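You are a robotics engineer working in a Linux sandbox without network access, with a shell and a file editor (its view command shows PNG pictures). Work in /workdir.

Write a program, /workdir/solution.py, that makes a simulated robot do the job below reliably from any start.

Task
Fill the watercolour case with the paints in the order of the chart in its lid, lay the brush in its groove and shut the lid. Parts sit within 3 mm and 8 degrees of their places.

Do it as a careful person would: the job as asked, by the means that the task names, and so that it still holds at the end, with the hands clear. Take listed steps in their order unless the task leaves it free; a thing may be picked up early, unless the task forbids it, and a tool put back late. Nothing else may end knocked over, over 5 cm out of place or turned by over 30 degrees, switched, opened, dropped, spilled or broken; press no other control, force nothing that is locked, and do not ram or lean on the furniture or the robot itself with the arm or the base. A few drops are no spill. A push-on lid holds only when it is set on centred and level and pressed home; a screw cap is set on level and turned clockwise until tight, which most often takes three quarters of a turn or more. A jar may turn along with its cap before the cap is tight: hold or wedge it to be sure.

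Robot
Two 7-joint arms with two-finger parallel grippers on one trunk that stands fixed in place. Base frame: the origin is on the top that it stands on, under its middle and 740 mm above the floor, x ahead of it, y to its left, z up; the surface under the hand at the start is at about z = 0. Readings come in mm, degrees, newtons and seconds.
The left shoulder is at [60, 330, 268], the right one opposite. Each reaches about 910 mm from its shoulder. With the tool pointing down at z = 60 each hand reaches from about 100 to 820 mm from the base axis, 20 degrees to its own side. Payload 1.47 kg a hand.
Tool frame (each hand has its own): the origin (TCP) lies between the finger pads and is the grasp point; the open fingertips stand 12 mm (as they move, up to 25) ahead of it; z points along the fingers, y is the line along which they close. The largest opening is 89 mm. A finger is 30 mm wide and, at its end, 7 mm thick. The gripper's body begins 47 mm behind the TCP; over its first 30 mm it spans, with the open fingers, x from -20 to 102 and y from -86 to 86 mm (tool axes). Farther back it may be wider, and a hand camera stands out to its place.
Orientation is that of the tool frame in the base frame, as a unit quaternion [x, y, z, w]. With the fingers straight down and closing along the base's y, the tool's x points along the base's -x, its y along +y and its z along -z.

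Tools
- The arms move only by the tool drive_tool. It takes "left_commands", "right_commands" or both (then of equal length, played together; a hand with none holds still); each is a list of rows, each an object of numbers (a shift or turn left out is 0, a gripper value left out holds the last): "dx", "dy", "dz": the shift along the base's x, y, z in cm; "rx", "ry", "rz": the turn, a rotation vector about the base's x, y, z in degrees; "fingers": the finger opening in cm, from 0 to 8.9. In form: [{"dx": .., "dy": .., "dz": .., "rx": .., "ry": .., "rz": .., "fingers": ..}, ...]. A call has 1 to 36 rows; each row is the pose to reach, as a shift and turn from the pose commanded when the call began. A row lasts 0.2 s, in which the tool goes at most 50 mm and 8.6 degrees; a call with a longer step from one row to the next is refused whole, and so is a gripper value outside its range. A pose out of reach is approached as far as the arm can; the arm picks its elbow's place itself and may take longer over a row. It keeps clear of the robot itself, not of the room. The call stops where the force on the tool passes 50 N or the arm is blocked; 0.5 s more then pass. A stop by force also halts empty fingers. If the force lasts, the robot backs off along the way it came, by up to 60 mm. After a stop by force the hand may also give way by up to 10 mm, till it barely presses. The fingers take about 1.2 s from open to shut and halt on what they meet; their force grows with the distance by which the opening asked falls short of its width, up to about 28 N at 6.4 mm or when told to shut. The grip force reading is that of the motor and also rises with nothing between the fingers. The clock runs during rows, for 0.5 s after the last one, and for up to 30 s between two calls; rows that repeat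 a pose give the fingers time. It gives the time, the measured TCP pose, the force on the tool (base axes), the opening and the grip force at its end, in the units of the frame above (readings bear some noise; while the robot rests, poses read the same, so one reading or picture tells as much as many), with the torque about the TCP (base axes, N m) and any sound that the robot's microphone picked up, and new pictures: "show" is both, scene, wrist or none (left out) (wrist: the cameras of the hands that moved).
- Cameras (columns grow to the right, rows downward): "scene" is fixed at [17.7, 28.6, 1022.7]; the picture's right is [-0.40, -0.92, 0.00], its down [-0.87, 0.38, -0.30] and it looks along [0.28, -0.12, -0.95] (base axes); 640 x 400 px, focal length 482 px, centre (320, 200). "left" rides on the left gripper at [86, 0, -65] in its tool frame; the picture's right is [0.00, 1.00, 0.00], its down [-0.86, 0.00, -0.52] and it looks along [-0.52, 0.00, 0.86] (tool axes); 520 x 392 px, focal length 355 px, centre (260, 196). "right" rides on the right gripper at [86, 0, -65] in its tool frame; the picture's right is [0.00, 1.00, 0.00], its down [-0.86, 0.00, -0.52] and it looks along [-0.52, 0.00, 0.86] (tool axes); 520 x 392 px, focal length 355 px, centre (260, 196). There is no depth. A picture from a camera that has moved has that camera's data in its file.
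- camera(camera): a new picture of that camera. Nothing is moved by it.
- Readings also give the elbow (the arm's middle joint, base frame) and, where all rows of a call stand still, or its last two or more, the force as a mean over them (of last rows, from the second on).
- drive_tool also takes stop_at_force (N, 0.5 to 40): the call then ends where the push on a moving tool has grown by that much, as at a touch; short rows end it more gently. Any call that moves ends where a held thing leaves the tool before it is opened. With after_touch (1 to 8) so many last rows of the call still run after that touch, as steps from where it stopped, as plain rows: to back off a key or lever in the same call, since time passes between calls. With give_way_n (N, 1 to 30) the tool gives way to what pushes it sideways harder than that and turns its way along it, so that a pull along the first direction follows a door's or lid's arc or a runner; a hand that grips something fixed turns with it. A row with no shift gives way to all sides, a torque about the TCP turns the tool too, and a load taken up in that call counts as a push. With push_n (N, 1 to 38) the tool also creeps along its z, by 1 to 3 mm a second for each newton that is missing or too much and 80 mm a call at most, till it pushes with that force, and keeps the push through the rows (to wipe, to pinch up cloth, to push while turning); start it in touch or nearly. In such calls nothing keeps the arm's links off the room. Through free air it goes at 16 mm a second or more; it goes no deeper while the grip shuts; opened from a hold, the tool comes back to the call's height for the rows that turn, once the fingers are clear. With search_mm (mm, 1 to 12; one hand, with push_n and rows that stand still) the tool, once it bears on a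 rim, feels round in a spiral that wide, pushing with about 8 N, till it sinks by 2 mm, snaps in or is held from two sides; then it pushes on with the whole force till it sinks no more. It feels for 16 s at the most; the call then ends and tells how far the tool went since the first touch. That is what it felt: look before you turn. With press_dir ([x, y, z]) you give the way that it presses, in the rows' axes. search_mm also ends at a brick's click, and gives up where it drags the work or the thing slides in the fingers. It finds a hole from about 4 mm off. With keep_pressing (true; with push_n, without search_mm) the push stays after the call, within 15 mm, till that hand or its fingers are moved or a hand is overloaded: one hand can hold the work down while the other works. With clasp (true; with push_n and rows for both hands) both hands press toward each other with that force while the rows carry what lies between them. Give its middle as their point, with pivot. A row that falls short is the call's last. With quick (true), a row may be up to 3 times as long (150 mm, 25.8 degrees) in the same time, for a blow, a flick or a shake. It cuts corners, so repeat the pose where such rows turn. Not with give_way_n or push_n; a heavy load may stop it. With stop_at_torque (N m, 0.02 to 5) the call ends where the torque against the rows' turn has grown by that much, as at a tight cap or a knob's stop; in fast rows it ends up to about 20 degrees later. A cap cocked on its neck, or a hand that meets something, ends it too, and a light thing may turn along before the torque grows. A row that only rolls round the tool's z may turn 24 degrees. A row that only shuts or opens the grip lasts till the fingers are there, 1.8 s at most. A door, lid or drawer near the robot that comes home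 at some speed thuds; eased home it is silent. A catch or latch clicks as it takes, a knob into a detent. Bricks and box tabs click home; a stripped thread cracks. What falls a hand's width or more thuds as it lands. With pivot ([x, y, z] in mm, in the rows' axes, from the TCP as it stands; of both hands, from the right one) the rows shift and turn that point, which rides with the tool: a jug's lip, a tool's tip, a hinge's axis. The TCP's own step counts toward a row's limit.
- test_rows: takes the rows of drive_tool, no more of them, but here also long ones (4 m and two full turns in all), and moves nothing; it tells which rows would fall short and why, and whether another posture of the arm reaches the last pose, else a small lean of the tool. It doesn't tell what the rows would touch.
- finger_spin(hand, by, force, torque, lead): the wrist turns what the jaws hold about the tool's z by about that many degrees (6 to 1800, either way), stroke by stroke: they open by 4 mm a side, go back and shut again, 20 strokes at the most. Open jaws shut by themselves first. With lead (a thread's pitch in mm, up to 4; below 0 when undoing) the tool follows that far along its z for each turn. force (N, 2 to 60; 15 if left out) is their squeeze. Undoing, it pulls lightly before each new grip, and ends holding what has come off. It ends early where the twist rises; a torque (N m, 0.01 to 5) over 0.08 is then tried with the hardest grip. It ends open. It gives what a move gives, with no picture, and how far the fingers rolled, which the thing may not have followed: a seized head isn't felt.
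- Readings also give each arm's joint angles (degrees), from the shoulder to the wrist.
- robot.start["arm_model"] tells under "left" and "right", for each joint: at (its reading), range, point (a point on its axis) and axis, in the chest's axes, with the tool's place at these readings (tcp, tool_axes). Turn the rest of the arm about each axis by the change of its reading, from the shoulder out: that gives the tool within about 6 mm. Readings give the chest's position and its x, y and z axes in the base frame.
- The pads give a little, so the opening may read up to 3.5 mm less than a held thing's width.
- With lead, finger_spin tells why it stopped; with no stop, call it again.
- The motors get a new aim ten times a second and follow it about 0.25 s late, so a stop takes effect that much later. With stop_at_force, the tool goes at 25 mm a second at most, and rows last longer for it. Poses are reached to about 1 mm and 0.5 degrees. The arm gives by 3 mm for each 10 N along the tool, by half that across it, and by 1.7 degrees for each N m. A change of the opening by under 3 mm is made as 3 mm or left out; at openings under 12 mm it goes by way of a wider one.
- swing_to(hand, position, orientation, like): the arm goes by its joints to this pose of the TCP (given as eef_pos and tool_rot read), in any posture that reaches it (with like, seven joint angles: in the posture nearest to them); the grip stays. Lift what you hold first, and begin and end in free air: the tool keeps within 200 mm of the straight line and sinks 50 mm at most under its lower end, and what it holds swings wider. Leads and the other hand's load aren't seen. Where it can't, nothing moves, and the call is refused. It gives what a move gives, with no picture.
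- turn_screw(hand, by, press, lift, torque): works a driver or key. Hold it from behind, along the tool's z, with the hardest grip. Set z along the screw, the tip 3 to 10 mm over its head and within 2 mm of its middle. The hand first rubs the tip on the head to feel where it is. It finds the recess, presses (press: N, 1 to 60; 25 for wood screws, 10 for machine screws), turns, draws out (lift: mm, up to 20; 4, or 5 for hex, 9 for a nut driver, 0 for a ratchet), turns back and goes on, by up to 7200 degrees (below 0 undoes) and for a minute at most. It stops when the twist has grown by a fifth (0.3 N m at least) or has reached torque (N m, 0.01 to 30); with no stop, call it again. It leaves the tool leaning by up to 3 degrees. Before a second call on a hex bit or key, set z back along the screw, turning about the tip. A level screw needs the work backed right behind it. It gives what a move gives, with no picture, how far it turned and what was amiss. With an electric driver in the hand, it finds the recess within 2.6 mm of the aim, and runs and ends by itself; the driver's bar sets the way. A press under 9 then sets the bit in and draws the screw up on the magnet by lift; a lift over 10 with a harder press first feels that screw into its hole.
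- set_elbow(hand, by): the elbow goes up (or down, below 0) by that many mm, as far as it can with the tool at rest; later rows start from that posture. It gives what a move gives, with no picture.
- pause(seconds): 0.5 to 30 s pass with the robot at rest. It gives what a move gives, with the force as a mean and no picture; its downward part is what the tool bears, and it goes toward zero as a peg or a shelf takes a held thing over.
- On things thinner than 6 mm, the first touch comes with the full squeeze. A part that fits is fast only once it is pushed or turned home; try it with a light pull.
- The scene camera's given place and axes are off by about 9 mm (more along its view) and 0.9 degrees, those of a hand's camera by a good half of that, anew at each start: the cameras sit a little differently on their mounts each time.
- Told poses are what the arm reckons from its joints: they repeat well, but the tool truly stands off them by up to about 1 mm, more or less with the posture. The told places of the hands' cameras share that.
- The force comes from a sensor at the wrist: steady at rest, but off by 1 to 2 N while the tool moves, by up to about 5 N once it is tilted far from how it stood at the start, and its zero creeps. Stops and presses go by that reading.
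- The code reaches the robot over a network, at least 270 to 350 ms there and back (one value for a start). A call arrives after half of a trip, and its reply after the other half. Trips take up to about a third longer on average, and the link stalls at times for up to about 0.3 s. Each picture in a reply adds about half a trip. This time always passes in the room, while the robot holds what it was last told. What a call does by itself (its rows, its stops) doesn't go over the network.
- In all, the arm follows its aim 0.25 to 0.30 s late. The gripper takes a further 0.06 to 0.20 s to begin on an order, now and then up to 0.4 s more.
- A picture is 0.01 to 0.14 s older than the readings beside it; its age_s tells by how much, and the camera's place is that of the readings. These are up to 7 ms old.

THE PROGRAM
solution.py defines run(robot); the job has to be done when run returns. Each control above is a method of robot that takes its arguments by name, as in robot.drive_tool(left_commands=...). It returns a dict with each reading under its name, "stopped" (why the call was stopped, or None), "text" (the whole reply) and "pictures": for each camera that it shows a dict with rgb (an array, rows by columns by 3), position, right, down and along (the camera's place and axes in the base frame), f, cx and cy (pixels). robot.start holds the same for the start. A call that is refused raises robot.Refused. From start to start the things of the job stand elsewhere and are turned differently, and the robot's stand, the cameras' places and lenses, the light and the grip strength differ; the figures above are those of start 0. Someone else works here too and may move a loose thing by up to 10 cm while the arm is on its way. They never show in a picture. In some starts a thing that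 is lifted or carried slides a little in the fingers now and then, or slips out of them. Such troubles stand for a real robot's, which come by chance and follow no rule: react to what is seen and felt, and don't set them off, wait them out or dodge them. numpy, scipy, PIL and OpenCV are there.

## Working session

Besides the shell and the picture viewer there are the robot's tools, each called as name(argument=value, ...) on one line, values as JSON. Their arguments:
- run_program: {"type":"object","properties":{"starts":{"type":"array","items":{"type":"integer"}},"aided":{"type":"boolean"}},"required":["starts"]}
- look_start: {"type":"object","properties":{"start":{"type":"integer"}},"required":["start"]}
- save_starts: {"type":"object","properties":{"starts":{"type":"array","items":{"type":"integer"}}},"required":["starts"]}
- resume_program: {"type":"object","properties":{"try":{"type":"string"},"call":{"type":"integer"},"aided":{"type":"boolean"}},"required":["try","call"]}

Start 0 reads:
t: 0.0
left_eef_pos: [461.4, -37.9, 252.6]
left_tool_rot: [0.0, 1.0, 0.0, 0.0]
left_force: [0.0, 0.0, 0.0]
left_wrist_torque: [0.0, 0.0, 0.0]
left_width: 88.9
left_grip_force: 0.1
left_joint angles: [35.2, 13.7, 8.3, 95.9, -2.1, 70.6, -136.1]
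left_elbow: [152.9, 254.9, 540.0]
right_eef_pos: [364.5, -539.1, 356.5]
right_tool_rot: [0.001, 1.0, 0.002, 0.0]
right_force: [0.0, 0.0, 0.0]
right_wrist_torque: [0.0, 0.0, 0.0]
right_width: 88.9
right_grip_force: 0.1
right_joint angles: [-55.0, -21.7, 16.2, 116.4, 6.1, 84.7, 139.7]
right_elbow: [36.8, -271.0, 558.9]
chest position: [-0.1, 0.0, 267.7]
chest axes: [[1.0, -0.0002, 0.0], [0.0002, 1.0, 0.0], [0.0, 0.0, 1.0]]
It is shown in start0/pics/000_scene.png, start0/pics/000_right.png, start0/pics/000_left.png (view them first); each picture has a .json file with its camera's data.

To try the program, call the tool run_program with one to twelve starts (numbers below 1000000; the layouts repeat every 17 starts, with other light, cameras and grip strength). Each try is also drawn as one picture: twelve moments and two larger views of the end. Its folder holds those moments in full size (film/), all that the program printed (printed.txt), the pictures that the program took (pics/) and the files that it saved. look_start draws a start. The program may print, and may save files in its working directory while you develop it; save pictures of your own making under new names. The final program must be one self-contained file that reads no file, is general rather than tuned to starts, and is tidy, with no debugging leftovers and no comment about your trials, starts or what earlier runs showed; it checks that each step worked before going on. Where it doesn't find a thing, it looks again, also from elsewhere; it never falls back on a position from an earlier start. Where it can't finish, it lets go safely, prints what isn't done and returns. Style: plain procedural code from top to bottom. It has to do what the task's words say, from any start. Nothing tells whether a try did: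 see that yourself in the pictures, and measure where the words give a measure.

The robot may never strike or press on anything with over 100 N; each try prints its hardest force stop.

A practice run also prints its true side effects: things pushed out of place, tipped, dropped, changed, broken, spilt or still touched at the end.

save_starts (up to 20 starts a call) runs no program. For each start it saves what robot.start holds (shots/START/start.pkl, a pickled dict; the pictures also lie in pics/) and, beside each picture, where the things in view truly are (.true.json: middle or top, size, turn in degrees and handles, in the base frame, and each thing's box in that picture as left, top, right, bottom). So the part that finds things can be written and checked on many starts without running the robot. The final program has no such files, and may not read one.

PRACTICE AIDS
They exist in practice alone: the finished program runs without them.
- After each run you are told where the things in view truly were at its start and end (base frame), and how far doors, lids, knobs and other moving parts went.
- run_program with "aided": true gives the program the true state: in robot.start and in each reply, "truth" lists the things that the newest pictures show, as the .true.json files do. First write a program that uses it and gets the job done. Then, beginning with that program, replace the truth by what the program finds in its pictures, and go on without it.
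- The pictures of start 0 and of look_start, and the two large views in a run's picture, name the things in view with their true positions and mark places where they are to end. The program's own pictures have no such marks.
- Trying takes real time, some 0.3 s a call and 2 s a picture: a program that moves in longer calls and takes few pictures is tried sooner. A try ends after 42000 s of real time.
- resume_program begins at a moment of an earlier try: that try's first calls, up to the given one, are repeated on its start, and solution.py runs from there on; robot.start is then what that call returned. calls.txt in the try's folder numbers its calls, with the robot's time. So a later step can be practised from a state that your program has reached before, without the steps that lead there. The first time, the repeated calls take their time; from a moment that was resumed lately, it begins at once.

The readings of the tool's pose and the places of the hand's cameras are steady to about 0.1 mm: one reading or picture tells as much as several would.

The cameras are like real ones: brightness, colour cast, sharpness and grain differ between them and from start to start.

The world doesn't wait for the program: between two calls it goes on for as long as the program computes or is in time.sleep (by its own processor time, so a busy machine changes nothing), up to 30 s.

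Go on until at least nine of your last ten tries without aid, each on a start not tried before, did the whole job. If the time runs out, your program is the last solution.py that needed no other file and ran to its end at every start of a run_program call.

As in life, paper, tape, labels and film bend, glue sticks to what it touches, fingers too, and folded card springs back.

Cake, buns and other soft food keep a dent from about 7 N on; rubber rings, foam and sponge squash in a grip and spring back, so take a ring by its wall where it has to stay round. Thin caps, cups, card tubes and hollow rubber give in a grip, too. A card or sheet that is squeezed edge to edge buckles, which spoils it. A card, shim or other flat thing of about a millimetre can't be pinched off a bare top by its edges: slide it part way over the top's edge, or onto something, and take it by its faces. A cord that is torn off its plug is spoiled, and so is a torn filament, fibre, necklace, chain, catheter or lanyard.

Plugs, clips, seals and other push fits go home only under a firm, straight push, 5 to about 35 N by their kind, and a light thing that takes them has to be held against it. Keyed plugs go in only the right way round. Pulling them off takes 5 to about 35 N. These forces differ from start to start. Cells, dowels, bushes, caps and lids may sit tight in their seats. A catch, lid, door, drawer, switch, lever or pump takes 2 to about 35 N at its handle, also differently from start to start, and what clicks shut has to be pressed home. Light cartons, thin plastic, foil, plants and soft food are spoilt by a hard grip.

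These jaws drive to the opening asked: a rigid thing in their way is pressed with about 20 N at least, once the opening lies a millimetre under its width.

```bash
cd /workdir; ls -laR . | head -50; cat start0/pics/*.json
```

```text
.:
total 16
drwxr-xr-x  4 agent agent 4096 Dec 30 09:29 .
drwxr-xr-x 22 root  root  4096 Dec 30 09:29 ..
drwxr-xr-x  2 agent agent 4096 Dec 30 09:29 pics
drwxr-xr-x  3 agent agent 4096 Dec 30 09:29 start0

./pics:
total 8
drwxr-xr-x 2 agent agent 4096 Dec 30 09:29 .
drwxr-xr-x 4 agent agent 4096 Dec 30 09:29 ..

./start0:
total 12
drwxr-xr-x 3 agent agent 4096 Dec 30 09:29 .
drwxr-xr-x 4 agent agent 4096 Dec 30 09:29 ..
drwxr-xr-x 2 agent agent 4096 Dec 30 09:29 pics

./start0/pics:
total 1004
drwxr-xr-x 2 agent agent   4096 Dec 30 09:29 .
drwxr-xr-x 3 agent agent   4096 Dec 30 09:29 ..
-rw-r--r-- 1 agent agent    192 Jan  1  1970 000_left.json
-rw-r--r-- 1 agent agent 323367 Jan  1  1970 000_left.png
-rw-r--r-- 1 agent agent    193 Jan  1  1970 000_right.json
-rw-r--r-- 1 agent agent 247949 Jan  1  1970 000_right.png
-rw-r--r-- 1 agent agent    193 Jan  1  1970 000_scene.json
-rw-r--r-- 1 agent agent 432180 Jan  1  1970 000_scene.png
{"position": [376.1, -39.2, 317.6], "right": [0.0002, 1.0, 0.0007], "down": [0.8556, -0.0005, 0.5176], "along": [0.5176, 0.0005, -0.8556], "f": 355.2, "cx": 260.0, "cy": 196.0, "age_s": 0.034}{"position": [278.5, -539.0, 421.1], "right": [0.0024, 1.0, 0.0037], "down": [0.8561, -0.0039, 0.5169], "along": [0.5169, 0.0019, -0.8561], "f": 355.2, "cx": 260.0, "cy": 196.0, "age_s": 0.024}{"position": [17.7, 28.6, 1022.7], "right": [-0.3984, -0.9172, 0.0], "down": [-0.8741, 0.3796, -0.3031], "along": [0.278, -0.1207, -0.953], "f": 481.9, "cx": 320.0, "cy": 200.0, "age_s": 0.032}
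```

View /workdir/start0/pics/000_scene.png

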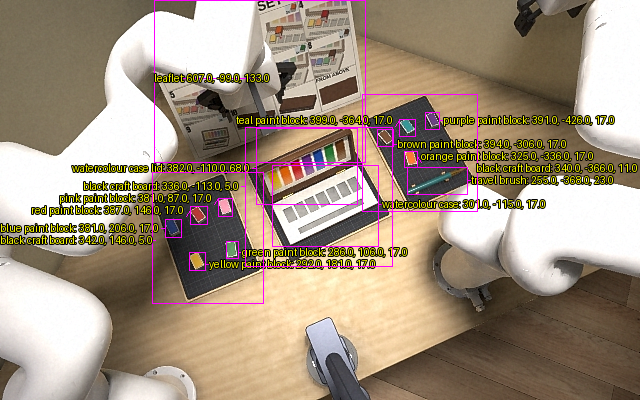

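View /workdir/start0/pics/000_left.png

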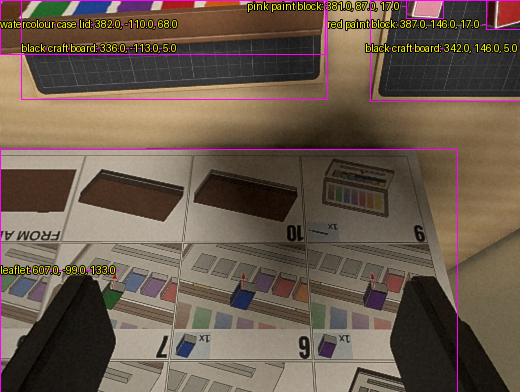

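View /workdir/start0/pics/000_right.png

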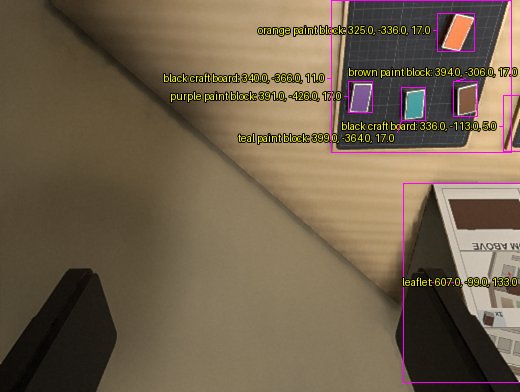

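save_starts(starts=[0,1,2,3,4,5,6,7,8,9,10,11,12,13,14,15,16])

```text
shots/0: start.pkl, pics/000_scene.true.json, pics/000_right.true.json, pics/000_left.true.json
shots/1: start.pkl, pics/000_scene.true.json, pics/000_right.true.json, pics/000_left.true.json
shots/2: start.pkl, pics/000_scene.true.json, pics/000_right.true.json, pics/000_left.true.json
shots/3: start.pkl, pics/000_scene.true.json, pics/000_right.true.json, pics/000_left.true.json
shots/4: start.pkl, pics/000_scene.true.json, pics/000_right.true.json, pics/000_left.true.json
shots/5: start.pkl, pics/000_scene.true.json, pics/000_right.true.json, pics/000_left.true.json
shots/6: start.pkl, pics/000_scene.true.json, pics/000_right.true.json, pics/000_left.true.json
shots/7: start.pkl, pics/000_scene.true.json, pics/000_right.true.json, pics/000_left.true.json
shots/8: start.pkl, pics/000_scene.true.json, pics/000_right.true.json, pics/000_left.true.json
shots/9: start.pkl, pics/000_scene.true.json, pics/000_right.true.json, pics/000_left.true.json
shots/10: start.pkl, pics/000_scene.true.json, pics/000_right.true.json, pics/000_left.true.json
shots/11: start.pkl, pics/000_scene.true.json, pics/000_right.true.json, pics/000_left.true.json
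shots/12: start.pkl, pics/000_scene.true.json, pics/000_right.true.json, pics/000_left.true.json
shots/13: start.pkl, pics/000_scene.true.json, pics/000_right.true.json, pics/000_left.true.json
shots/14: start.pkl, pics/000_scene.true.json, pics/000_right.true.json, pics/000_left.true.json
shots/15: start.pkl, pics/000_scene.true.json, pics/000_right.true.json, pics/000_left.true.json
shots/16: start.pkl, pics/000_scene.true.json, pics/000_right.true.json, pics/000_left.true.json
```

```bash
cd /workdir; nproc; free -g; python3 -c "import cv2,scipy,numpy,PIL;print(cv2.__version__,scipy.__version__,numpy.__version__,PIL.__version__)"; pip list 2>/dev/null | head -50
```

```text
2
               total        used        free      shared  buff/cache   available
Mem:               3           0           3           0           0           3
Swap:              0           0           0
4.12.0 1.16.1 2.3.5 12.3.0
```

```bash
cd /workdir; ls shots/0 shots/0/pics; cat shots/0/pics/000_scene.true.json; echo; python3 -c "
import pickle
d=pickle.load(open('shots/0/start.pkl','rb'))
for k,v in d.items():
    if k=='pictures':
        for c,p in v.items(): print(c,{a:(b if a!='rgb' else b.shape) for a,b in p.items()})
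    else: print(k,':',v)
"
```

```text
shots/0:
pics
start.pkl

shots/0/pics:
000_left.json
000_left.png
000_left.true.json
000_right.json
000_right.png
000_right.true.json
000_scene.json
000_scene.png
000_scene.true.json
{"time_s": 0.0, "things": [{"name": "watercolour case", "centre": [301.0, -115.0, 17.0], "size": [212.0, 100.0, 16.0], "yaw": -87.0, "tilt": 0, "foot_top_z": [9.0, 25.0], "box": [272, 165, 378, 246]}, {"name": "yellow paint block", "centre": [292.0, 181.0, 17.0], "size": [20.0, 32.0, 15.0], "yaw": -84.0, "tilt": 0, "foot_top_z": [9.0, 24.0], "box": [189, 252, 205, 270]}, {"name": "orange paint block", "centre": [325.0, -336.0, 17.0], "size": [20.0, 32.0, 15.0], "yaw": -101.0, "tilt": 0, "foot_top_z": [9.0, 24.0], "box": [404, 151, 417, 167]}, {"name": "red paint block", "centre": [387.0, 146.0, 17.0], "size": [20.0, 32.0, 15.0], "yaw": -76.0, "tilt": 0, "foot_top_z": [9.0, 24.0], "box": [190, 206, 207, 224]}, {"name": "purple paint block", "centre": [391.0, -426.0, 17.0], "size": [20.0, 32.0, 15.0], "yaw": -92.0, "tilt": 0, "foot_top_z": [9.0, 24.0], "box": [425, 112, 439, 129]}, {"name": "blue paint block", "centre": [381.0, 206.0, 17.0], "size": [20.0, 32.0, 15.0], "yaw": -85.0, "tilt": 0, "foot_top_z": [9.0, 24.0], "box": [165, 219, 181, 237]}, {"name": "green paint block", "centre": [286.0, 106.0, 17.0], "size": [20.0, 32.0, 15.0], "yaw": -102.0, "tilt": 0, "foot_top_z": [9.0, 24.0], "box": [226, 241, 238, 258]}, {"name": "brown paint block", "centre": [394.0, -306.0, 17.0], "size": [20.0, 32.0, 15.0], "yaw": -76.0, "tilt": 0, "foot_top_z": [9.0, 24.0], "box": [377, 129, 393, 146]}, {"name": "travel brush", "centre": [255.0, -368.0, 23.0], "size": [150.0, 12.0, 12.0], "yaw": -90.0, "tilt": 15, "foot_top_z": [15.0, 30.0], "box": [407, 167, 467, 194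]}, {"name": "watercolour case lid", "centre": [382.0, -110.0, 68.0], "handles": [[398.0, -110.0, 116.0]], "moves": "turns", "axis": [-0.06, 1.0, 0.0], "pivot": [352.0, -112.0, 25.0], "now": 112.0, "shut_open": [0.0, 112.0], "box": [256, 128, 357, 204]}, {"name": "leaflet", "centre": [607.0, -99.0, 133.0], "size": [420.0, 193.0, 265.0], "yaw": -90.0, "tilt": 0, "foot_top_z": [0.0, 265.0], "box": [154, 0, 365, 162]}, {"name": "pink paint block", "centre": [381.0, 87.0, 17.0], "size": [20.0, 32.0, 15.0], "yaw": -93.0, "tilt": 0, "foot_top_z": [9.0, 24.0], "box": [218, 198, 232, 216]}, {"name": "black craft board", "centre": [336.0, -113.0, 5.0], "size": [250.0, 240.0, 9.0], "yaw": -87.0, "tilt": 0, "foot_top_z": [0.0, 9.0], "box": [245, 127, 392, 266]}, {"name": "black craft board", "centre": [342.0, 146.0, 5.0], "size": [170.0, 244.0, 9.0], "yaw": -90.0, "tilt": 0, "foot_top_z": [0.0, 9.0], "box": [152, 172, 263, 303]}, {"name": "teal paint block", "centre": [399.0, -364.0, 17.0], "size": [20.0, 32.0, 15.0], "yaw": -82.0, "tilt": 0, "foot_top_z": [9.0, 24.0], "box": [399, 119, 415, 136]}, {"name": "black craft board", "centre": [340.0, -366.0, 11.0], "size": [170.0, 244.0, 21.0], "yaw": -89.0, "tilt": 0, "foot_top_z": [0.0, 21.0], "box": [362, 94, 477, 211]}]}
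stopped : None
text : t: 0.0
left_eef_pos: [461.4, -37.9, 252.6]
left_tool_rot: [0.0, 1.0, 0.0, 0.0]
left_force: [0.0, 0.0, 0.0]
left_wrist_torque: [0.0, 0.0, 0.0]
left_width: 88.9
left_grip_force: 0.1
left_joint angles: [35.2, 13.7, 8.3, 95.9, -2.1, 70.6, -136.1]
left_elbow: [152.9, 254.9, 540.0]
right_eef_pos: [364.5, -539.1, 356.5]
right_tool_rot: [0.001, 1.0, 0.002, 0.0]
right_force: [0.0, 0.0, 0.0]
right_wrist_torque: [0.0, 0.0, 0.0]
right_width: 88.9
right_grip_force: 0.1
right_joint angles: [-55.0, -21.7, 16.2, 116.4, 6.1, 84.7, 139.7]
right_elbow: [36.8, -271.0, 558.9]
chest position: [-0.1, 0.0, 267.7]
chest axes: [[1.0, -0.0002, 0.0], [0.0002, 1.0, 0.0], [0.0, 0.0, 1.0]]
t : 0.0
left_eef_pos : [461.4, -37.9, 252.6]
left_tool_rot : [0.0, 1.0, 0.0, 0.0]
left_force : [0.0, 0.0, 0.0]
left_wrist_torque : [0.0, 0.0, 0.0]
left_width : 88.9
left_grip_force : 0.1
left_joint angles : [35.2, 13.7, 8.3, 95.9, -2.1, 70.6, -136.1]
left_elbow : [152.9, 254.9, 540.0]
right_eef_pos : [364.5, -539.1, 356.5]
right_tool_rot : [0.001, 1.0, 0.002, 0.0]
right_force : [0.0, 0.0, 0.0]
right_wrist_torque : [0.0, 0.0, 0.0]
right_width : 88.9
right_grip_force : 0.1
right_joint angles : [-55.0, -21.7, 16.2, 116.4, 6.1, 84.7, 139.7]
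right_elbow : [36.8, -271.0, 558.9]
chest position : [-0.1, 0.0, 267.7]
chest axes : [[1.0, -0.0002, 0.0], [0.0002, 1.0, 0.0], [0.0, 0.0, 1.0]]
scene {'position': array([  17.7,   28.6, 1022.7]), 'right': array([-0.3984, -0.9172,  0.    ]), 'down': array([-0.8741,  0.3796, -0.3031]), 'along': array([ 0.278 , -0.1207, -0.953 ]), 'f': 481.9, 'cx': 320.0, 'cy': 200.0, 'age_s': 0.032, 'rgb': (400, 640, 3)}
right {'position': array([ 278.5, -539. ,  421.1]), 'right': array([0.0024, 1.    , 0.0037]), 'down': array([ 0.8561, -0.0039,  0.5169]), 'along': array([ 0.5169,  0.0019, -0.8561]), 'f': 355.2, 'cx': 260.0, 'cy': 196.0, 'age_s': 0.024, 'rgb': (392, 520, 3)}
left {'position': array([376.1, -39.2, 317.6]), 'right': array([2.e-04, 1.e+00, 7.e-04]), 'down': array([ 8.556e-01, -5.000e-04,  5.176e-01]), 'along': array([ 5.176e-01,  5.000e-04, -8.556e-01]), 'f': 355.2, 'cx': 260.0, 'cy': 196.0, 'age_s': 0.034, 'rgb': (392, 520, 3)}
arm_model : {'left': {'at': [35.2, 13.65, 8.26, 95.91, -2.06, 70.58, -136.07], 'range': [[-175.0, 175.0], [-116.0, 118.0], [-175.0, 175.0], [-3.0, 181.0], [-175.0, 175.0], [-95.0, 178.0], [-175.0, 175.0]], 'point': [[60.0, 330.0, 0.0], [60.0, 330.0, 0.0], [116.5, 290.1, 284.8], [153.4, 254.9, 272.5], [406.6, 15.0, 231.7], [406.6, 15.0, 231.7], [461.3, -37.7, 134.7]], 'axis': [[0.0, 0.0, -1.0], [0.5765, 0.8171, 0.0], [-0.1929, 0.1361, -0.9717], [0.6845, 0.7282, -0.0339], [-0.6794, 0.6541, 0.3325], [0.6936, 0.7204, 0.0], [0.0, 0.0, 1.0]], 'slides': [False, False, False, False, False, False, False], 'tcp': [461.3, -37.8, -15.1], 'tool_axes': [[-1.0, -0.0003, 0.0], [-0.0003, 1.0, 0.0], [0.0, 0.0, -1.0]]}, 'right': {'at': [-55.0, -21.74, 16.25, 116.38, 6.08, 84.73, 139.69], 'range': [[-175.0, 175.0], [-116.0, 118.0], [-175.0, 175.0], [-3.0, 181.0], [-175.0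, 175.0], [-95.0, 178.0], [-175.0, 175.0]], 'point': [[60.0, -330.0, 0.0], [60.0, -330.0, 0.0], [-2.2, -241.1, 272.2], [36.6, -271.0, 290.9], [307.0, -490.7, 335.3], [307.0, -490.7, 335.3], [364.8, -539.7, 238.1]], 'axis': [[0.0, 0.0, 1.0], [0.8191, 0.5736, 0.0], [-0.2124, 0.3034, 0.9289], [0.6373, 0.7636, -0.1036], [0.758, -0.6454, -0.0943], [0.6485, 0.7612, 0.0018], [-0.0007, 0.003, -1.0]], 'slides': [False, False, False, False, False, False, False], 'tcp': [364.7, -539.2, 88.3], 'tool_axes': [[-1.0, 0.0019, 0.0007], [0.0019, 1.0, 0.003], [-0.0007, 0.003, -1.0]]}}
```

```bash
cd /workdir; mkdir -p v; python3 -c "
from PIL import Image
import json
for g,ss in enumerate([range(0,6),range(6,12),range(12,17)]):
    W=Image.new('RGB',(1280,1200))
    for i,s in enumerate(ss):
        W.paste(Image.open(f'shots/{s}/pics/000_scene.png'),((i%2)*640,(i//2)*400))
    W.save(f'v/sc{g}.png')
for s in range(17):
    print('---',s)
    seen={}
    for c in ['scene','left','right']:
        for t in json.load(open(f'shots/{s}/pics/000_{c}.true.json'))['things']:
            seen[(t['name'],tuple(t['centre']))]=t
    for k,t in sorted(seen.items()):
        print('  ',t['name'],t['centre'],t.get('size'),t.get('yaw'),t.get('tilt'),t.get('pivot',''),t.get('now',''))
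" > v/truth.txt; head -70 v/truth.txt
```

```text
--- 0
   black craft board [336.0, -113.0, 5.0] [250.0, 240.0, 9.0] -87.0 0  
   black craft board [340.0, -366.0, 11.0] [170.0, 244.0, 21.0] -89.0 0  
   black craft board [342.0, 146.0, 5.0] [170.0, 244.0, 9.0] -90.0 0  
   blue paint block [381.0, 206.0, 17.0] [20.0, 32.0, 15.0] -85.0 0  
   brown paint block [394.0, -306.0, 17.0] [20.0, 32.0, 15.0] -76.0 0  
   green paint block [286.0, 106.0, 17.0] [20.0, 32.0, 15.0] -102.0 0  
   leaflet [607.0, -99.0, 133.0] [420.0, 193.0, 265.0] -90.0 0  
   orange paint block [325.0, -336.0, 17.0] [20.0, 32.0, 15.0] -101.0 0  
   pink paint block [381.0, 87.0, 17.0] [20.0, 32.0, 15.0] -93.0 0  
   purple paint block [391.0, -426.0, 17.0] [20.0, 32.0, 15.0] -92.0 0  
   red paint block [387.0, 146.0, 17.0] [20.0, 32.0, 15.0] -76.0 0  
   teal paint block [399.0, -364.0, 17.0] [20.0, 32.0, 15.0] -82.0 0  
   travel brush [255.0, -368.0, 23.0] [150.0, 12.0, 12.0] -90.0 15  
   watercolour case [301.0, -115.0, 17.0] [212.0, 100.0, 16.0] -87.0 0  
   watercolour case lid [382.0, -110.0, 68.0] None None None [352.0, -112.0, 25.0] 112.0
   yellow paint block [292.0, 181.0, 17.0] [20.0, 32.0, 15.0] -84.0 0  
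--- 1
   black craft board [340.0, -111.0, 5.0] [250.0, 240.0, 9.0] -83.0 0  
   black craft board [341.0, -344.0, 11.0] [170.0, 244.0, 21.0] -90.0 0  
   black craft board [346.0, 153.0, 5.0] [170.0, 244.0, 9.0] -89.0 0  
   blue paint block [385.0, 213.0, 17.0] [20.0, 32.0, 15.0] -84.0 0  
   brown paint block [396.0, -285.0, 17.0] [20.0, 32.0, 15.0] -76.0 0  
   leaflet [607.0, -99.0, 133.0] [420.0, 193.0, 265.0] -90.0 0  
   orange paint block [326.0, -314.0, 17.0] [20.0, 32.0, 15.0] -102.0 0  
   pink paint block [386.0, 94.0, 17.0] [20.0, 32.0, 15.0] -92.0 0  
   purple paint block [391.0, -405.0, 17.0] [20.0, 32.0, 15.0] -93.0 0  
   red paint block [391.0, 153.0, 17.0] [20.0, 32.0, 15.0] -75.0 0  
   teal paint block [400.0, -343.0, 17.0] [20.0, 32.0, 15.0] -83.0 0  
   travel brush [256.0, -344.0, 23.0] [150.0, 12.0, 12.0] -91.0 15  
   watercolour case [305.0, -115.0, 17.0] [212.0, 100.0, 16.0] -83.0 0  
   watercolour case lid [385.0, -106.0, 68.0] None None None [355.0, -109.0, 25.0] 112.0
--- 2
   black craft board [340.0, 159.0, 5.0] [170.0, 244.0, 9.0] -91.0 0  
   black craft board [344.0, -364.0, 11.0] [170.0, 244.0, 21.0] -90.0 0  
   black craft board [349.0, -104.0, 5.0] [250.0, 240.0, 9.0] -77.0 0  
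   blue paint block [381.0, 218.0, 17.0] [20.0, 32.0, 15.0] -86.0 0  
   brown paint block [399.0, -305.0, 17.0] [20.0, 32.0, 15.0] -77.0 0  
   green paint block [284.0, 120.0, 17.0] [20.0, 32.0, 15.0] -103.0 0  
   leaflet [607.0, -99.0, 133.0] [420.0, 193.0, 265.0] -90.0 0  
   orange paint block [329.0, -333.0, 17.0] [20.0, 32.0, 15.0] -102.0 0  
   pink paint block [378.0, 99.0, 17.0] [20.0, 32.0, 15.0] -94.0 0  
   purple paint block [394.0, -424.0, 17.0] [20.0, 32.0, 15.0] -93.0 0  
   red paint block [385.0, 158.0, 17.0] [20.0, 32.0, 15.0] -77.0 0  
   teal paint block [403.0, -363.0, 17.0] [20.0, 32.0, 15.0] -83.0 0  
   travel brush [258.0, -363.0, 23.0] [150.0, 12.0, 12.0] -91.0 15  
   watercolour case [315.0, -112.0, 17.0] [212.0, 100.0, 16.0] -77.0 0  
   watercolour case lid [394.0, -94.0, 68.0] None None None [365.0, -101.0, 25.0] 112.0
   yellow paint block [291.0, 195.0, 17.0] [20.0, 32.0, 15.0] -85.0 0  
--- 3
   black craft board [337.0, 145.0, 5.0] [170.0, 244.0, 9.0] -92.0 0  
   black craft board [342.0, -99.0, 5.0] [250.0, 240.0, 9.0] -90.0 0  
   black craft board [346.0, -363.0, 11.0] [170.0, 244.0, 21.0] -87.0 0  
   blue paint block [379.0, 204.0, 17.0] [20.0, 32.0, 15.0] -86.0 0  
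   brown paint block [398.0, -301.0, 17.0] [20.0, 32.0, 15.0] -74.0 0  
   green paint block [281.0, 107.0, 17.0] [20.0, 32.0, 15.0] -104.0 0  
   leaflet [607.0, -99.0, 133.0] [420.0, 193.0, 265.0] -90.0 0  
   orange paint block [330.0, -333.0, 17.0] [20.0, 32.0, 15.0] -100.0 0  
   pink paint block [375.0, 85.0, 17.0] [20.0, 32.0, 15.0] -94.0 0  
   purple paint block [399.0, -421.0, 17.0] [20.0, 32.0, 15.0] -90.0 0  
   red paint block [382.0, 144.0, 17.0] [20.0, 32.0, 15.0] -77.0 0  
   teal paint block [405.0, -359.0, 17.0] [20.0, 32.0, 15.0] -81.0 0  
   travel brush [261.0, -367.0, 23.0] [150.0, 12.0, 12.0] -88.0 15  
   watercolour case [307.0, -99.0, 17.0] [212.0, 100.0, 16.0] -90.0 0  
   watercolour case lid [388.0, -99.0, 68.0] None None None [358.0, -99.0, 25.0] 112.0
--- 4
   black craft board [338.0, -356.0, 11.0] [170.0, 244.0, 21.0] -97.0 0  
   black craft board [342.0, -99.0, 5.0] [250.0, 240.0, 9.0] -90.0 0  
   black craft board [342.0, 146.0, 5.0] [170.0, 244.0, 9.0] -90.0 0  
   blue paint block [381.0, 206.0, 17.0] [20.0, 32.0, 15.0] -85.0 0  
```

View /workdir/v/sc0.png

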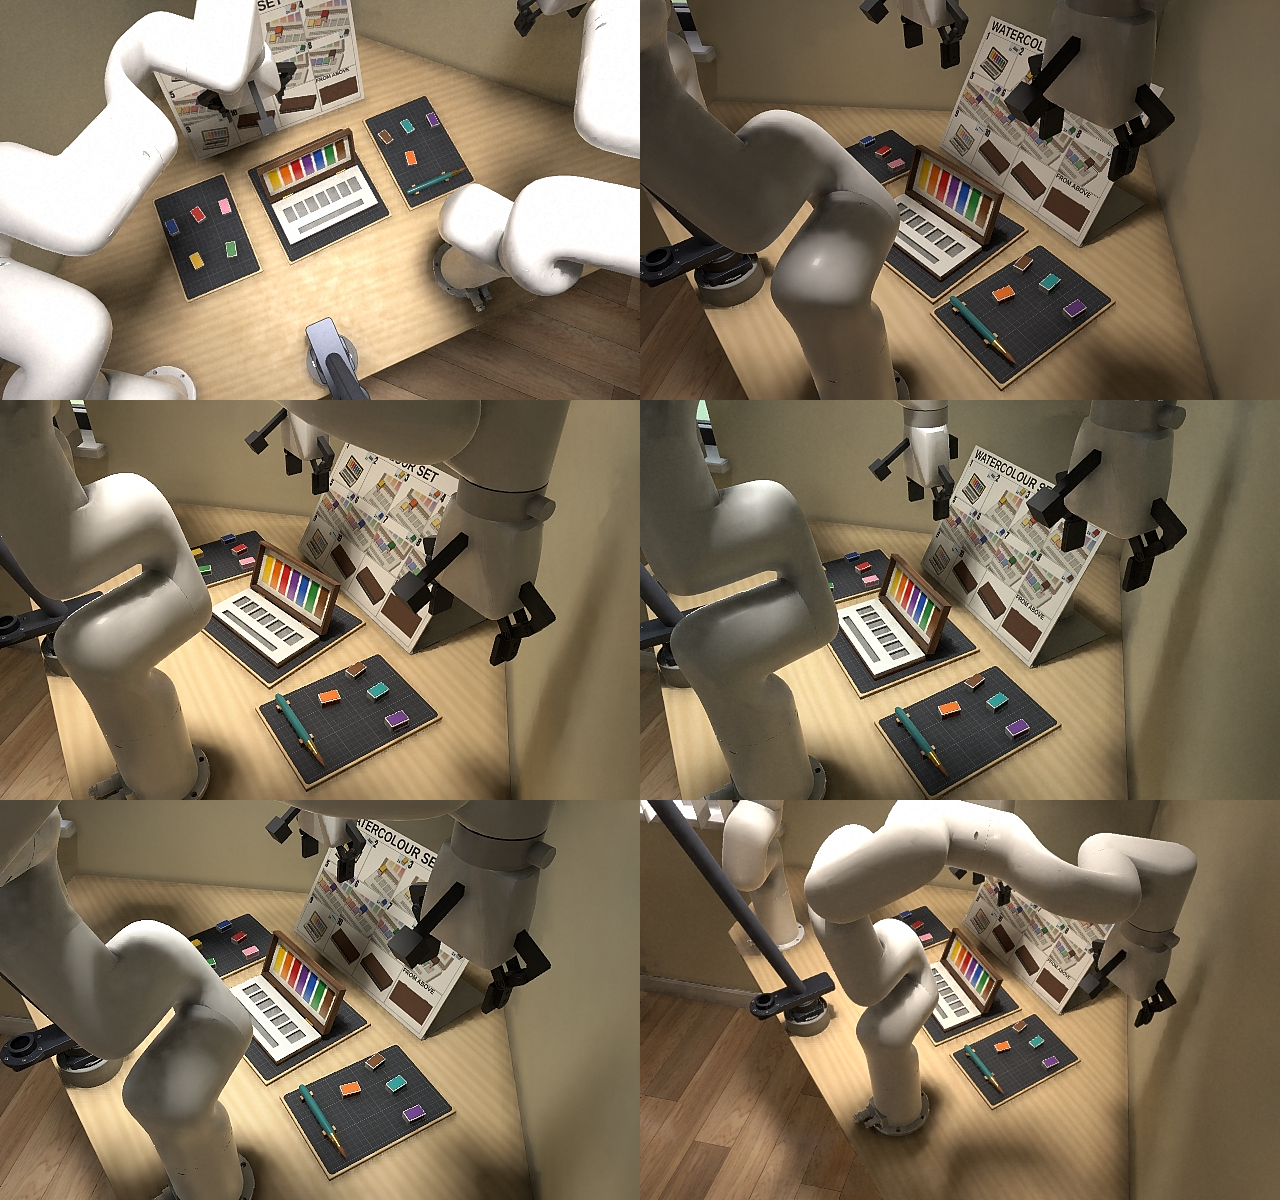

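View /workdir/v/sc1.png

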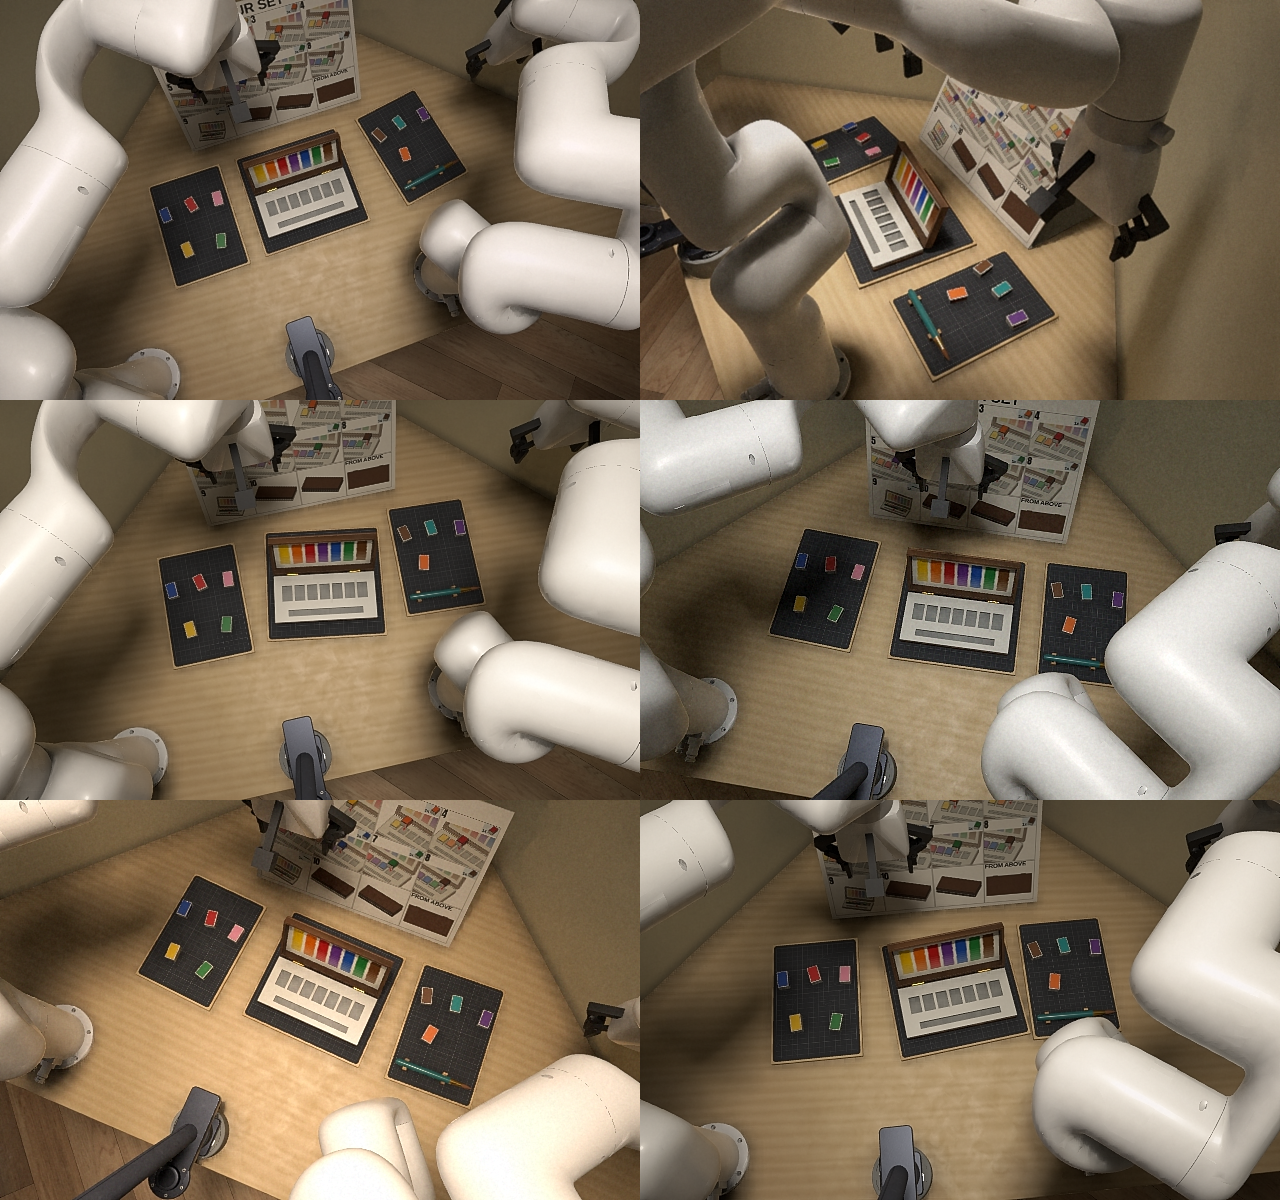

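View /workdir/v/sc2.png

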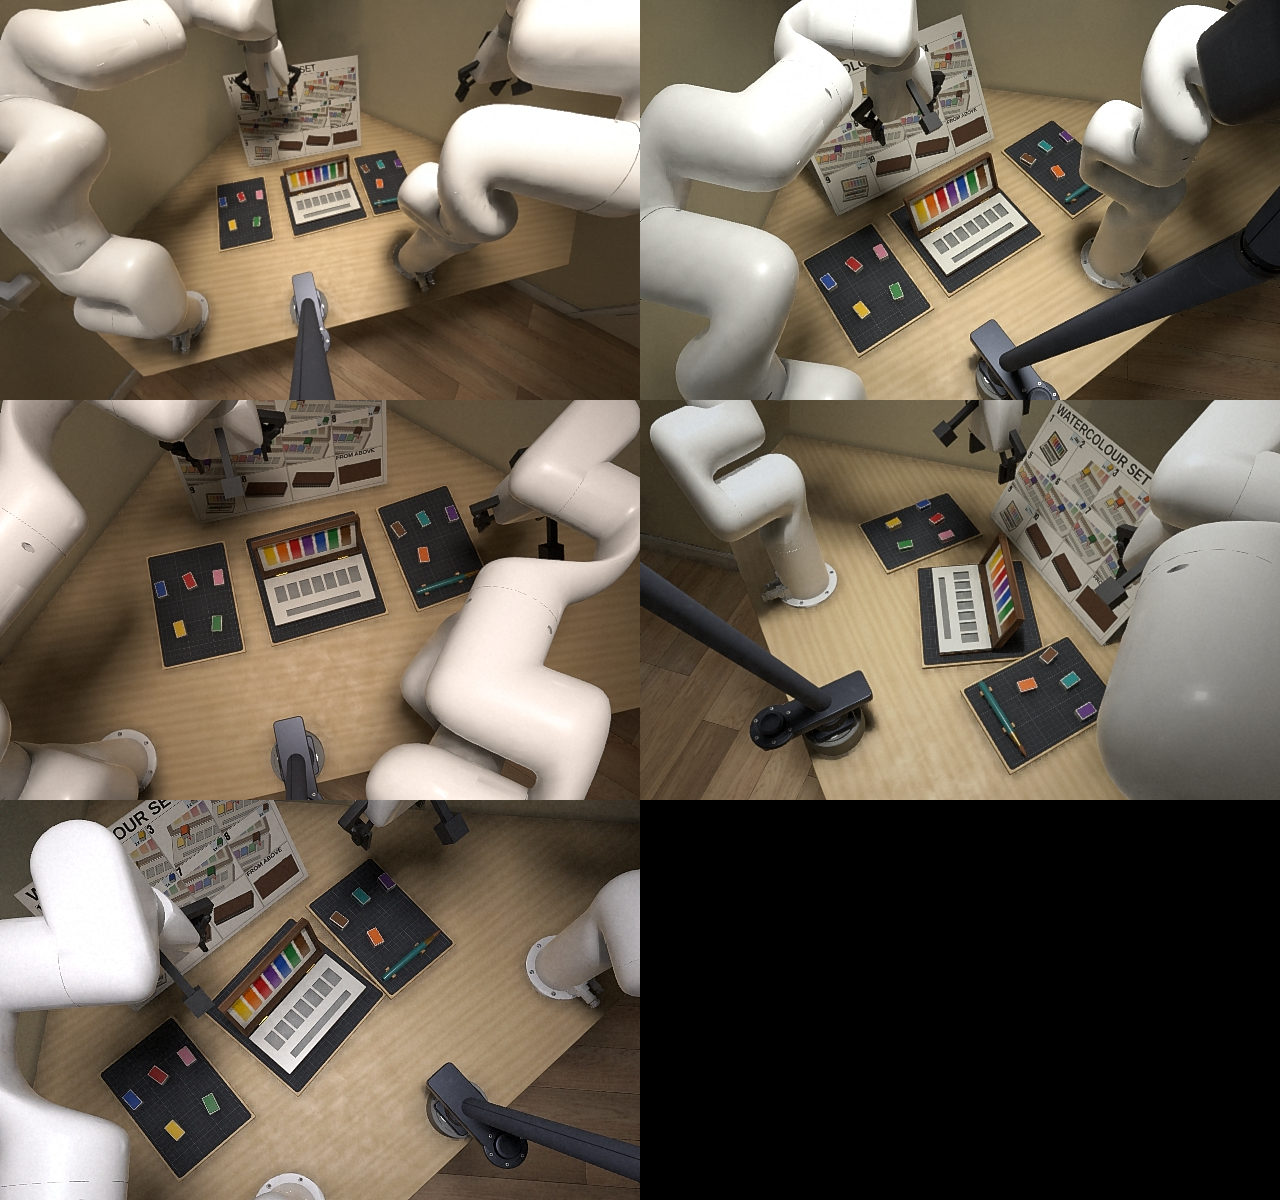

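```bash
cd /workdir; grep -E "^---|board|case|brush|leaflet" v/truth.txt | sed 's/\.0//g; s/black craft //; s/watercolour //' | sed -n '30,200p'; python3 -c "
import pickle
for s in range(17):
    d=pickle.load(open(f'shots/{s}/start.pkl','rb'))
    print(s,d['left_eef_pos'],d['left_tool_rot'],d['right_eef_pos'],d['right_tool_rot'],d['chest position'],d['pictures']['scene']['position'],d['pictures']['scene']['f'],d['pictures']['left']['f'],d['pictures']['right']['f'],d['pictures']['left']['rgb'].shape)
"
```

```text
   travel brush [261, -367, 23] [150, 12, 12] -88 15  
   case [307, -99, 17] [212, 100, 16] -90 0  
   case lid [388, -99, 68] None None None [358, -99, 25] 112
--- 4
   board [338, -356, 11] [170, 244, 21] -97 0  
   board [342, -99, 5] [250, 240, 9] -90 0  
   board [342, 146, 5] [170, 244, 9] -90 0  
   leaflet [607, -99, 133] [420, 193, 265] -90 0  
   travel brush [253, -345, 23] [150, 12, 12] -98 15  
   case [307, -99, 17] [212, 100, 16] -90 0  
   case lid [388, -99, 68] None None None [358, -99, 25] 112
--- 5
   board [338, -115, 5] [250, 240, 9] -94 0  
   board [343, 154, 5] [170, 244, 9] -92 0  
   board [344, -356, 11] [170, 244, 21] -91 0  
   leaflet [607, -99, 133] [420, 193, 265] -90 0  
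   travel brush [258, -354, 23] [150, 12, 12] -92 15  
   case [303, -112, 17] [212, 100, 16] -94 0  
   case lid [384, -118, 68] None None None [354, -116, 25] 112
--- 6
   board [342, -99, 5] [250, 240, 9] -90 0  
   board [342, 146, 5] [170, 244, 9] -90 0  
   board [360, -379, 11] [170, 244, 21] -80 0  
   leaflet [607, -99, 133] [420, 193, 265] -90 0  
   travel brush [276, -394, 23] [150, 12, 12] -81 15  
   case [307, -99, 17] [212, 100, 16] -90 0  
   case lid [388, -99, 68] None None None [358, -99, 25] 112
--- 7
   board [332, -107, 5] [250, 240, 9] -97 0  
   board [344, 159, 5] [170, 244, 9] -87 0  
   board [346, -362, 11] [170, 244, 21] -94 0  
   leaflet [607, -99, 133] [420, 193, 265] -90 0  
   travel brush [260, -355, 23] [150, 12, 12] -95 15  
   case [297, -103, 17] [212, 100, 16] -97 0  
   case lid [378, -113, 68] None None None [348, -109, 25] 112
--- 8
   board [334, -110, 5] [250, 240, 9] -99 0  
   board [342, -355, 11] [170, 244, 21] -93 0  
   board [342, 146, 5] [170, 244, 9] -90 0  
   leaflet [607, -99, 133] [420, 193, 265] -90 0  
   travel brush [256, -350, 23] [150, 12, 12] -94 15  
   case [300, -104, 17] [212, 100, 16] -99 0  
   case lid [380, -117, 68] None None None [350, -112, 25] 112
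--- 9
   board [336, -112, 5] [250, 240, 9] -89 0  
   board [339, 164, 5] [170, 244, 9] -93 0  
   board [345, -359, 11] [170, 244, 21] -89 0  
   leaflet [607, -99, 133] [420, 193, 265] -90 0  
   travel brush [259, -361, 23] [150, 12, 12] -89 15  
   case [301, -112, 17] [212, 100, 16] -89 0  
   case lid [382, -111, 68] None None None [352, -111, 25] 112
--- 10
   board [342, 158, 5] [170, 244, 9] -95 0  
   board [343, -361, 11] [170, 244, 21] -88 0  
   board [344, -109, 5] [250, 240, 9] -93 0  
   leaflet [607, -99, 133] [420, 193, 265] -90 0  
   travel brush [258, -363, 23] [150, 12, 12] -89 15  
   case [309, -107, 17] [212, 100, 16] -93 0  
   case lid [390, -111, 68] None None None [360, -109, 25] 112
--- 11
   board [337, -118, 5] [250, 240, 9] -83 0  
   board [341, -344, 11] [170, 244, 21] -90 0  
   board [342, 146, 5] [170, 244, 9] -90 0  
   leaflet [607, -99, 133] [420, 193, 265] -90 0  
   travel brush [256, -344, 23] [150, 12, 12] -91 15  
   case [302, -123, 17] [212, 100, 16] -83 0  
   case lid [383, -113, 68] None None None [353, -117, 25] 112
--- 12
   board [333, -114, 5] [250, 240, 9] -88 0  
   board [338, 147, 5] [170, 244, 9] -90 0  
   board [341, -344, 11] [170, 244, 21] -90 0  
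   leaflet [607, -99, 133] [420, 193, 265] -90 0  
   travel brush [255, -344, 23] [150, 12, 12] -91 15  
   case [298, -115, 17] [212, 100, 16] -88 0  
   case lid [379, -112, 68] None None None [349, -113, 25] 112
--- 13
   board [306, 111, 5] [170, 244, 9] -90 0  
   board [307, -134, 5] [250, 240, 9] -90 0  
   board [309, -416, 11] [170, 244, 21] -87 0  
   leaflet [573, -133, 133] [420, 193, 265] -92 0  
   travel brush [223, -420, 23] [150, 12, 12] -88 15  
   case [272, -134, 17] [212, 100, 16] -90 0  
   case lid [353, -134, 68] None None None [323, -134, 25] 112
--- 14
   board [342, 146, 5] [170, 244, 9] -90 0  
   board [345, -109, 5] [250, 240, 9] -87 0  
   board [355, -367, 11] [170, 244, 21] -83 0  
   leaflet [610, -98, 133] [420, 193, 265] -89 0  
   travel brush [269, -378, 23] [150, 12, 12] -84 15  
   case [311, -111, 17] [212, 100, 16] -87 0  
   case lid [392, -106, 68] None None None [361, -108, 25] 112
--- 15
   board [341, 96, 5] [250, 240, 9] -113 0  
   board [342, -133, 16] [170, 244, 21] -90 3  
   board [342, 358, 5] [170, 244, 9] -90 0  
   leaflet [607, 113, 133] [420, 193, 265] -90 0  
   travel brush [255, -135, 28] [150, 12, 12] -90 42  
   case [309, 110, 17] [212, 100, 16] -113 0  
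   case lid [384, 78, 68] None None None [356, 90, 25] 112
--- 16
   board [334, 90, 5] [250, 240, 9] -82 0  
   board [342, -133, 15] [170, 244, 21] -90 3  
   board [342, 358, 5] [170, 244, 9] -90 0  
   leaflet [607, 113, 133] [420, 193, 265] -90 0  
   travel brush [256, -133, 27] [150, 12, 12] -89 15  
   case [299, 85, 17] [212, 100, 16] -82 0  
   case lid [380, 96, 68] None None None [350, 92, 25] 112
0 [461.4, -37.9, 252.6] [0.0, 1.0, 0.0, 0.0] [364.5, -539.1, 356.5] [0.001, 1.0, 0.002, 0.0] [-0.1, 0.0, 267.7] [  17.7   28.6 1022.7] 481.9 355.2 355.2 (392, 520, 3)
1 [386.4, -62.4, 327.8] [-0.001, 1.0, 0.0, -0.001] [332.7, -417.9, 352.5] [0.0, 1.0, 0.0, 0.0] [-0.0, 0.2, 268.0] [ -48.4 -702.5  654.1] 517.1 355.2 355.2 (392, 520, 3)
2 [460.7, -40.7, 252.9] [0.001, 1.0, 0.0, 0.0] [404.3, -512.0, 266.5] [0.0, 1.0, 0.0, -0.001] [0.0, -0.1, 267.8] [  42.9 -800.1  638.5] 501.7 355.2 355.2 (392, 520, 3)
3 [461.3, -34.0, 227.9] [-0.003, 1.0, -0.003, 0.002] [440.9, -485.2, 339.2] [0.0, 1.0, -0.001, 0.0] [-0.0, -0.1, 268.0] [  48.3 -821.8  614.5] 507.9 355.2 355.2 (392, 520, 3)
4 [454.0, -88.3, 294.9] [0.001, 1.0, 0.0, 0.0] [356.7, -452.9, 357.1] [-0.001, 1.0, -0.004, 0.0] [-0.0, -0.0, 267.9] [  -9.4 -685.8  725.9] 508.1 355.2 355.2 (392, 520, 3)
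5 [455.0, -84.4, 255.7] [0.0, 1.0, 0.0, 0.0] [394.7, -537.3, 322.8] [0.0, 1.0, 0.0, 0.0] [0.0, 0.1, 268.0] [-185.  -913.  1000.9] 549.5 355.2 355.2 (392, 520, 3)
6 [462.2, -25.0, 339.9] [0.0, 1.0, -0.001, 0.0] [393.5, -504.2, 257.5] [0.0, 1.0, 0.0, -0.001] [-0.1, 0.0, 268.0] [  84.7  -29.3 1000.3] 447.7 355.2 355.2 (392, 520, 3)
7 [385.3, -67.3, 337.8] [0.001, 1.0, -0.001, 0.0] [417.4, -496.4, 302.8] [-0.001, 1.0, -0.002, -0.001] [0.1, -0.1, 268.0] [  49.1 -739.2  728.1] 498.2 355.2 355.2 (392, 520, 3)
8 [461.8, -8.9, 323.9] [0.002, 1.0, -0.001, -0.001] [411.2, -492.9, 290.2] [0.0, 1.0, 0.0, 0.0] [0.0, 0.1, 267.8] [  87.1  -59.4 1005.6] 486.3 355.2 355.2 (392, 520, 3)
9 [455.2, -82.6, 267.9] [0.0, 1.0, 0.0, 0.0] [356.2, -532.3, 336.2] [0.001, 1.0, 0.001, -0.001] [-0.1, 0.1, 268.1] [ -13.  -174.9 1026.7] 549.5 355.2 355.2 (392, 520, 3)
10 [462.3, -19.8, 344.5] [0.0, 1.0, 0.0, 0.001] [363.4, -556.5, 290.6] [0.001, 1.0, 0.0, 0.0] [0.0, -0.1, 268.2] [  88.4 -205.8 1053.2] 549.5 355.2 355.2 (392, 520, 3)
11 [462.6, -15.4, 259.4] [0.0, 1.0, 0.0, 0.0] [352.5, -503.1, 357.6] [-0.001, 1.0, 0.0, 0.001] [0.1, 0.1, 268.0] [ -30.8  -80.6 1002.6] 549.5 355.2 355.2 (392, 520, 3)
12 [534.3, -20.8, 264.1] [0.0, 1.0, 0.0, 0.0] [363.5, -527.7, 319.3] [0.0, 1.0, 0.0, 0.0] [-0.0, 0.1, 268.1] [-91.7 -15.7 777.8] 258.8 355.2 355.2 (392, 520, 3)
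13 [387.7, -56.6, 299.7] [0.0, 1.0, 0.0, 0.0] [185.8, -710.4, 277.4] [0.001, 1.0, 0.0, 0.0] [0.2, 0.0, 268.1] [-174.5  222.3  959.2] 525.7 355.2 355.2 (392, 520, 3)
14 [462.6, -12.5, 335.7] [0.001, 1.0, -0.002, 0.001] [306.6, -422.5, 257.3] [0.0, 1.0, 0.0, 0.0] [-0.1, -0.1, 268.0] [ 81.5 -64.6 999.6] 486.8 355.2 355.2 (392, 520, 3)
15 [419.6, 196.6, 282.4] [0.0, 1.0, -0.001, 0.001] [424.7, -183.5, 303.5] [0.0, 1.0, 0.0, 0.0] [-0.1, -0.0, 267.9] [  22.3 -378.8  805.2] 478.0 355.2 355.2 (392, 520, 3)
16 [408.7, 217.3, 324.0] [0.001, 1.0, 0.002, -0.001] [370.3, -125.5, 350.3] [0.0, 1.0, 0.0, -0.001] [-0.0, -0.0, 268.0] [119.7 208.8 998.2] 549.5 355.2 355.2 (392, 520, 3)
```

```bash
cd /workdir; cat > solution.py <<'EOF'
import numpy as np
from scipy.spatial.transform import Rotation as Rot

def pose(r, h):
    return np.array(r[h+'_eef_pos'], float), Rot.from_quat(r[h+'_tool_rot'])

def run(robot):
    st = robot.start
    print(st['truth'])
    def go(h, p, R, show=None, fingers=None):
        nonlocal st
        p0, R0 = pose(st, h)
        d = np.array(p) - p0
        rv = (R * R0.inv()).as_rotvec(degrees=True)
        n = int(max(1, np.ceil(np.linalg.norm(d)/35), np.ceil(np.linalg.norm(rv)/7)))
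        rows = []
        for i in list(range(1, n+1)) + [n]:
            f = i/n
            row = dict(dx=d[0]*f/10, dy=d[1]*f/10, dz=d[2]*f/10, rx=rv[0]*f, ry=rv[1]*f, rz=rv[2]*f)
            if fingers is not None: row['fingers'] = fingers
            rows.append(row)
        kw = {h+'_commands': rows}
        if show: kw['show'] = show
        st = robot.drive_tool(**kw)
        print(st['text'])
        return st
    D = Rot.from_quat([0, 1, 0, 0])
    def ori(yaw, pitch=0):
        return Rot.from_euler('z', yaw, degrees=True) * Rot.from_euler('y', pitch, degrees=True) * D
    go('left', [300, -50, 280], D)
    go('left', [230, -115, 200], D, 'wrist')
    go('left', [240, -115, 110], D, 'wrist')
    go('left', [280, -115, 80], D, 'wrist')
    go('left', [260, -115, 170], ori(0, 25), 'wrist')
    go('left', [230, -115, 200], D)
    go('left', [300, 146, 200], D, 'wrist')
    go('left', [292, 181, 70], D, 'wrist')
    go('left', [300, 146, 200], D)
    go('right', [290, -366, 200], D, 'wrist')
    go('right', [255, -366, 100], D, 'wrist')
    go('right', [255, -366, 100], ori(90), 'wrist')
    go('right', [255, -366, 200], D)
    go('right', [430, -200, 240], ori(0,-10), 'wrist')
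    go('right', [400, -100, 260], ori(0,-35), 'wrist')
EOF
```

```text
(no output)
```

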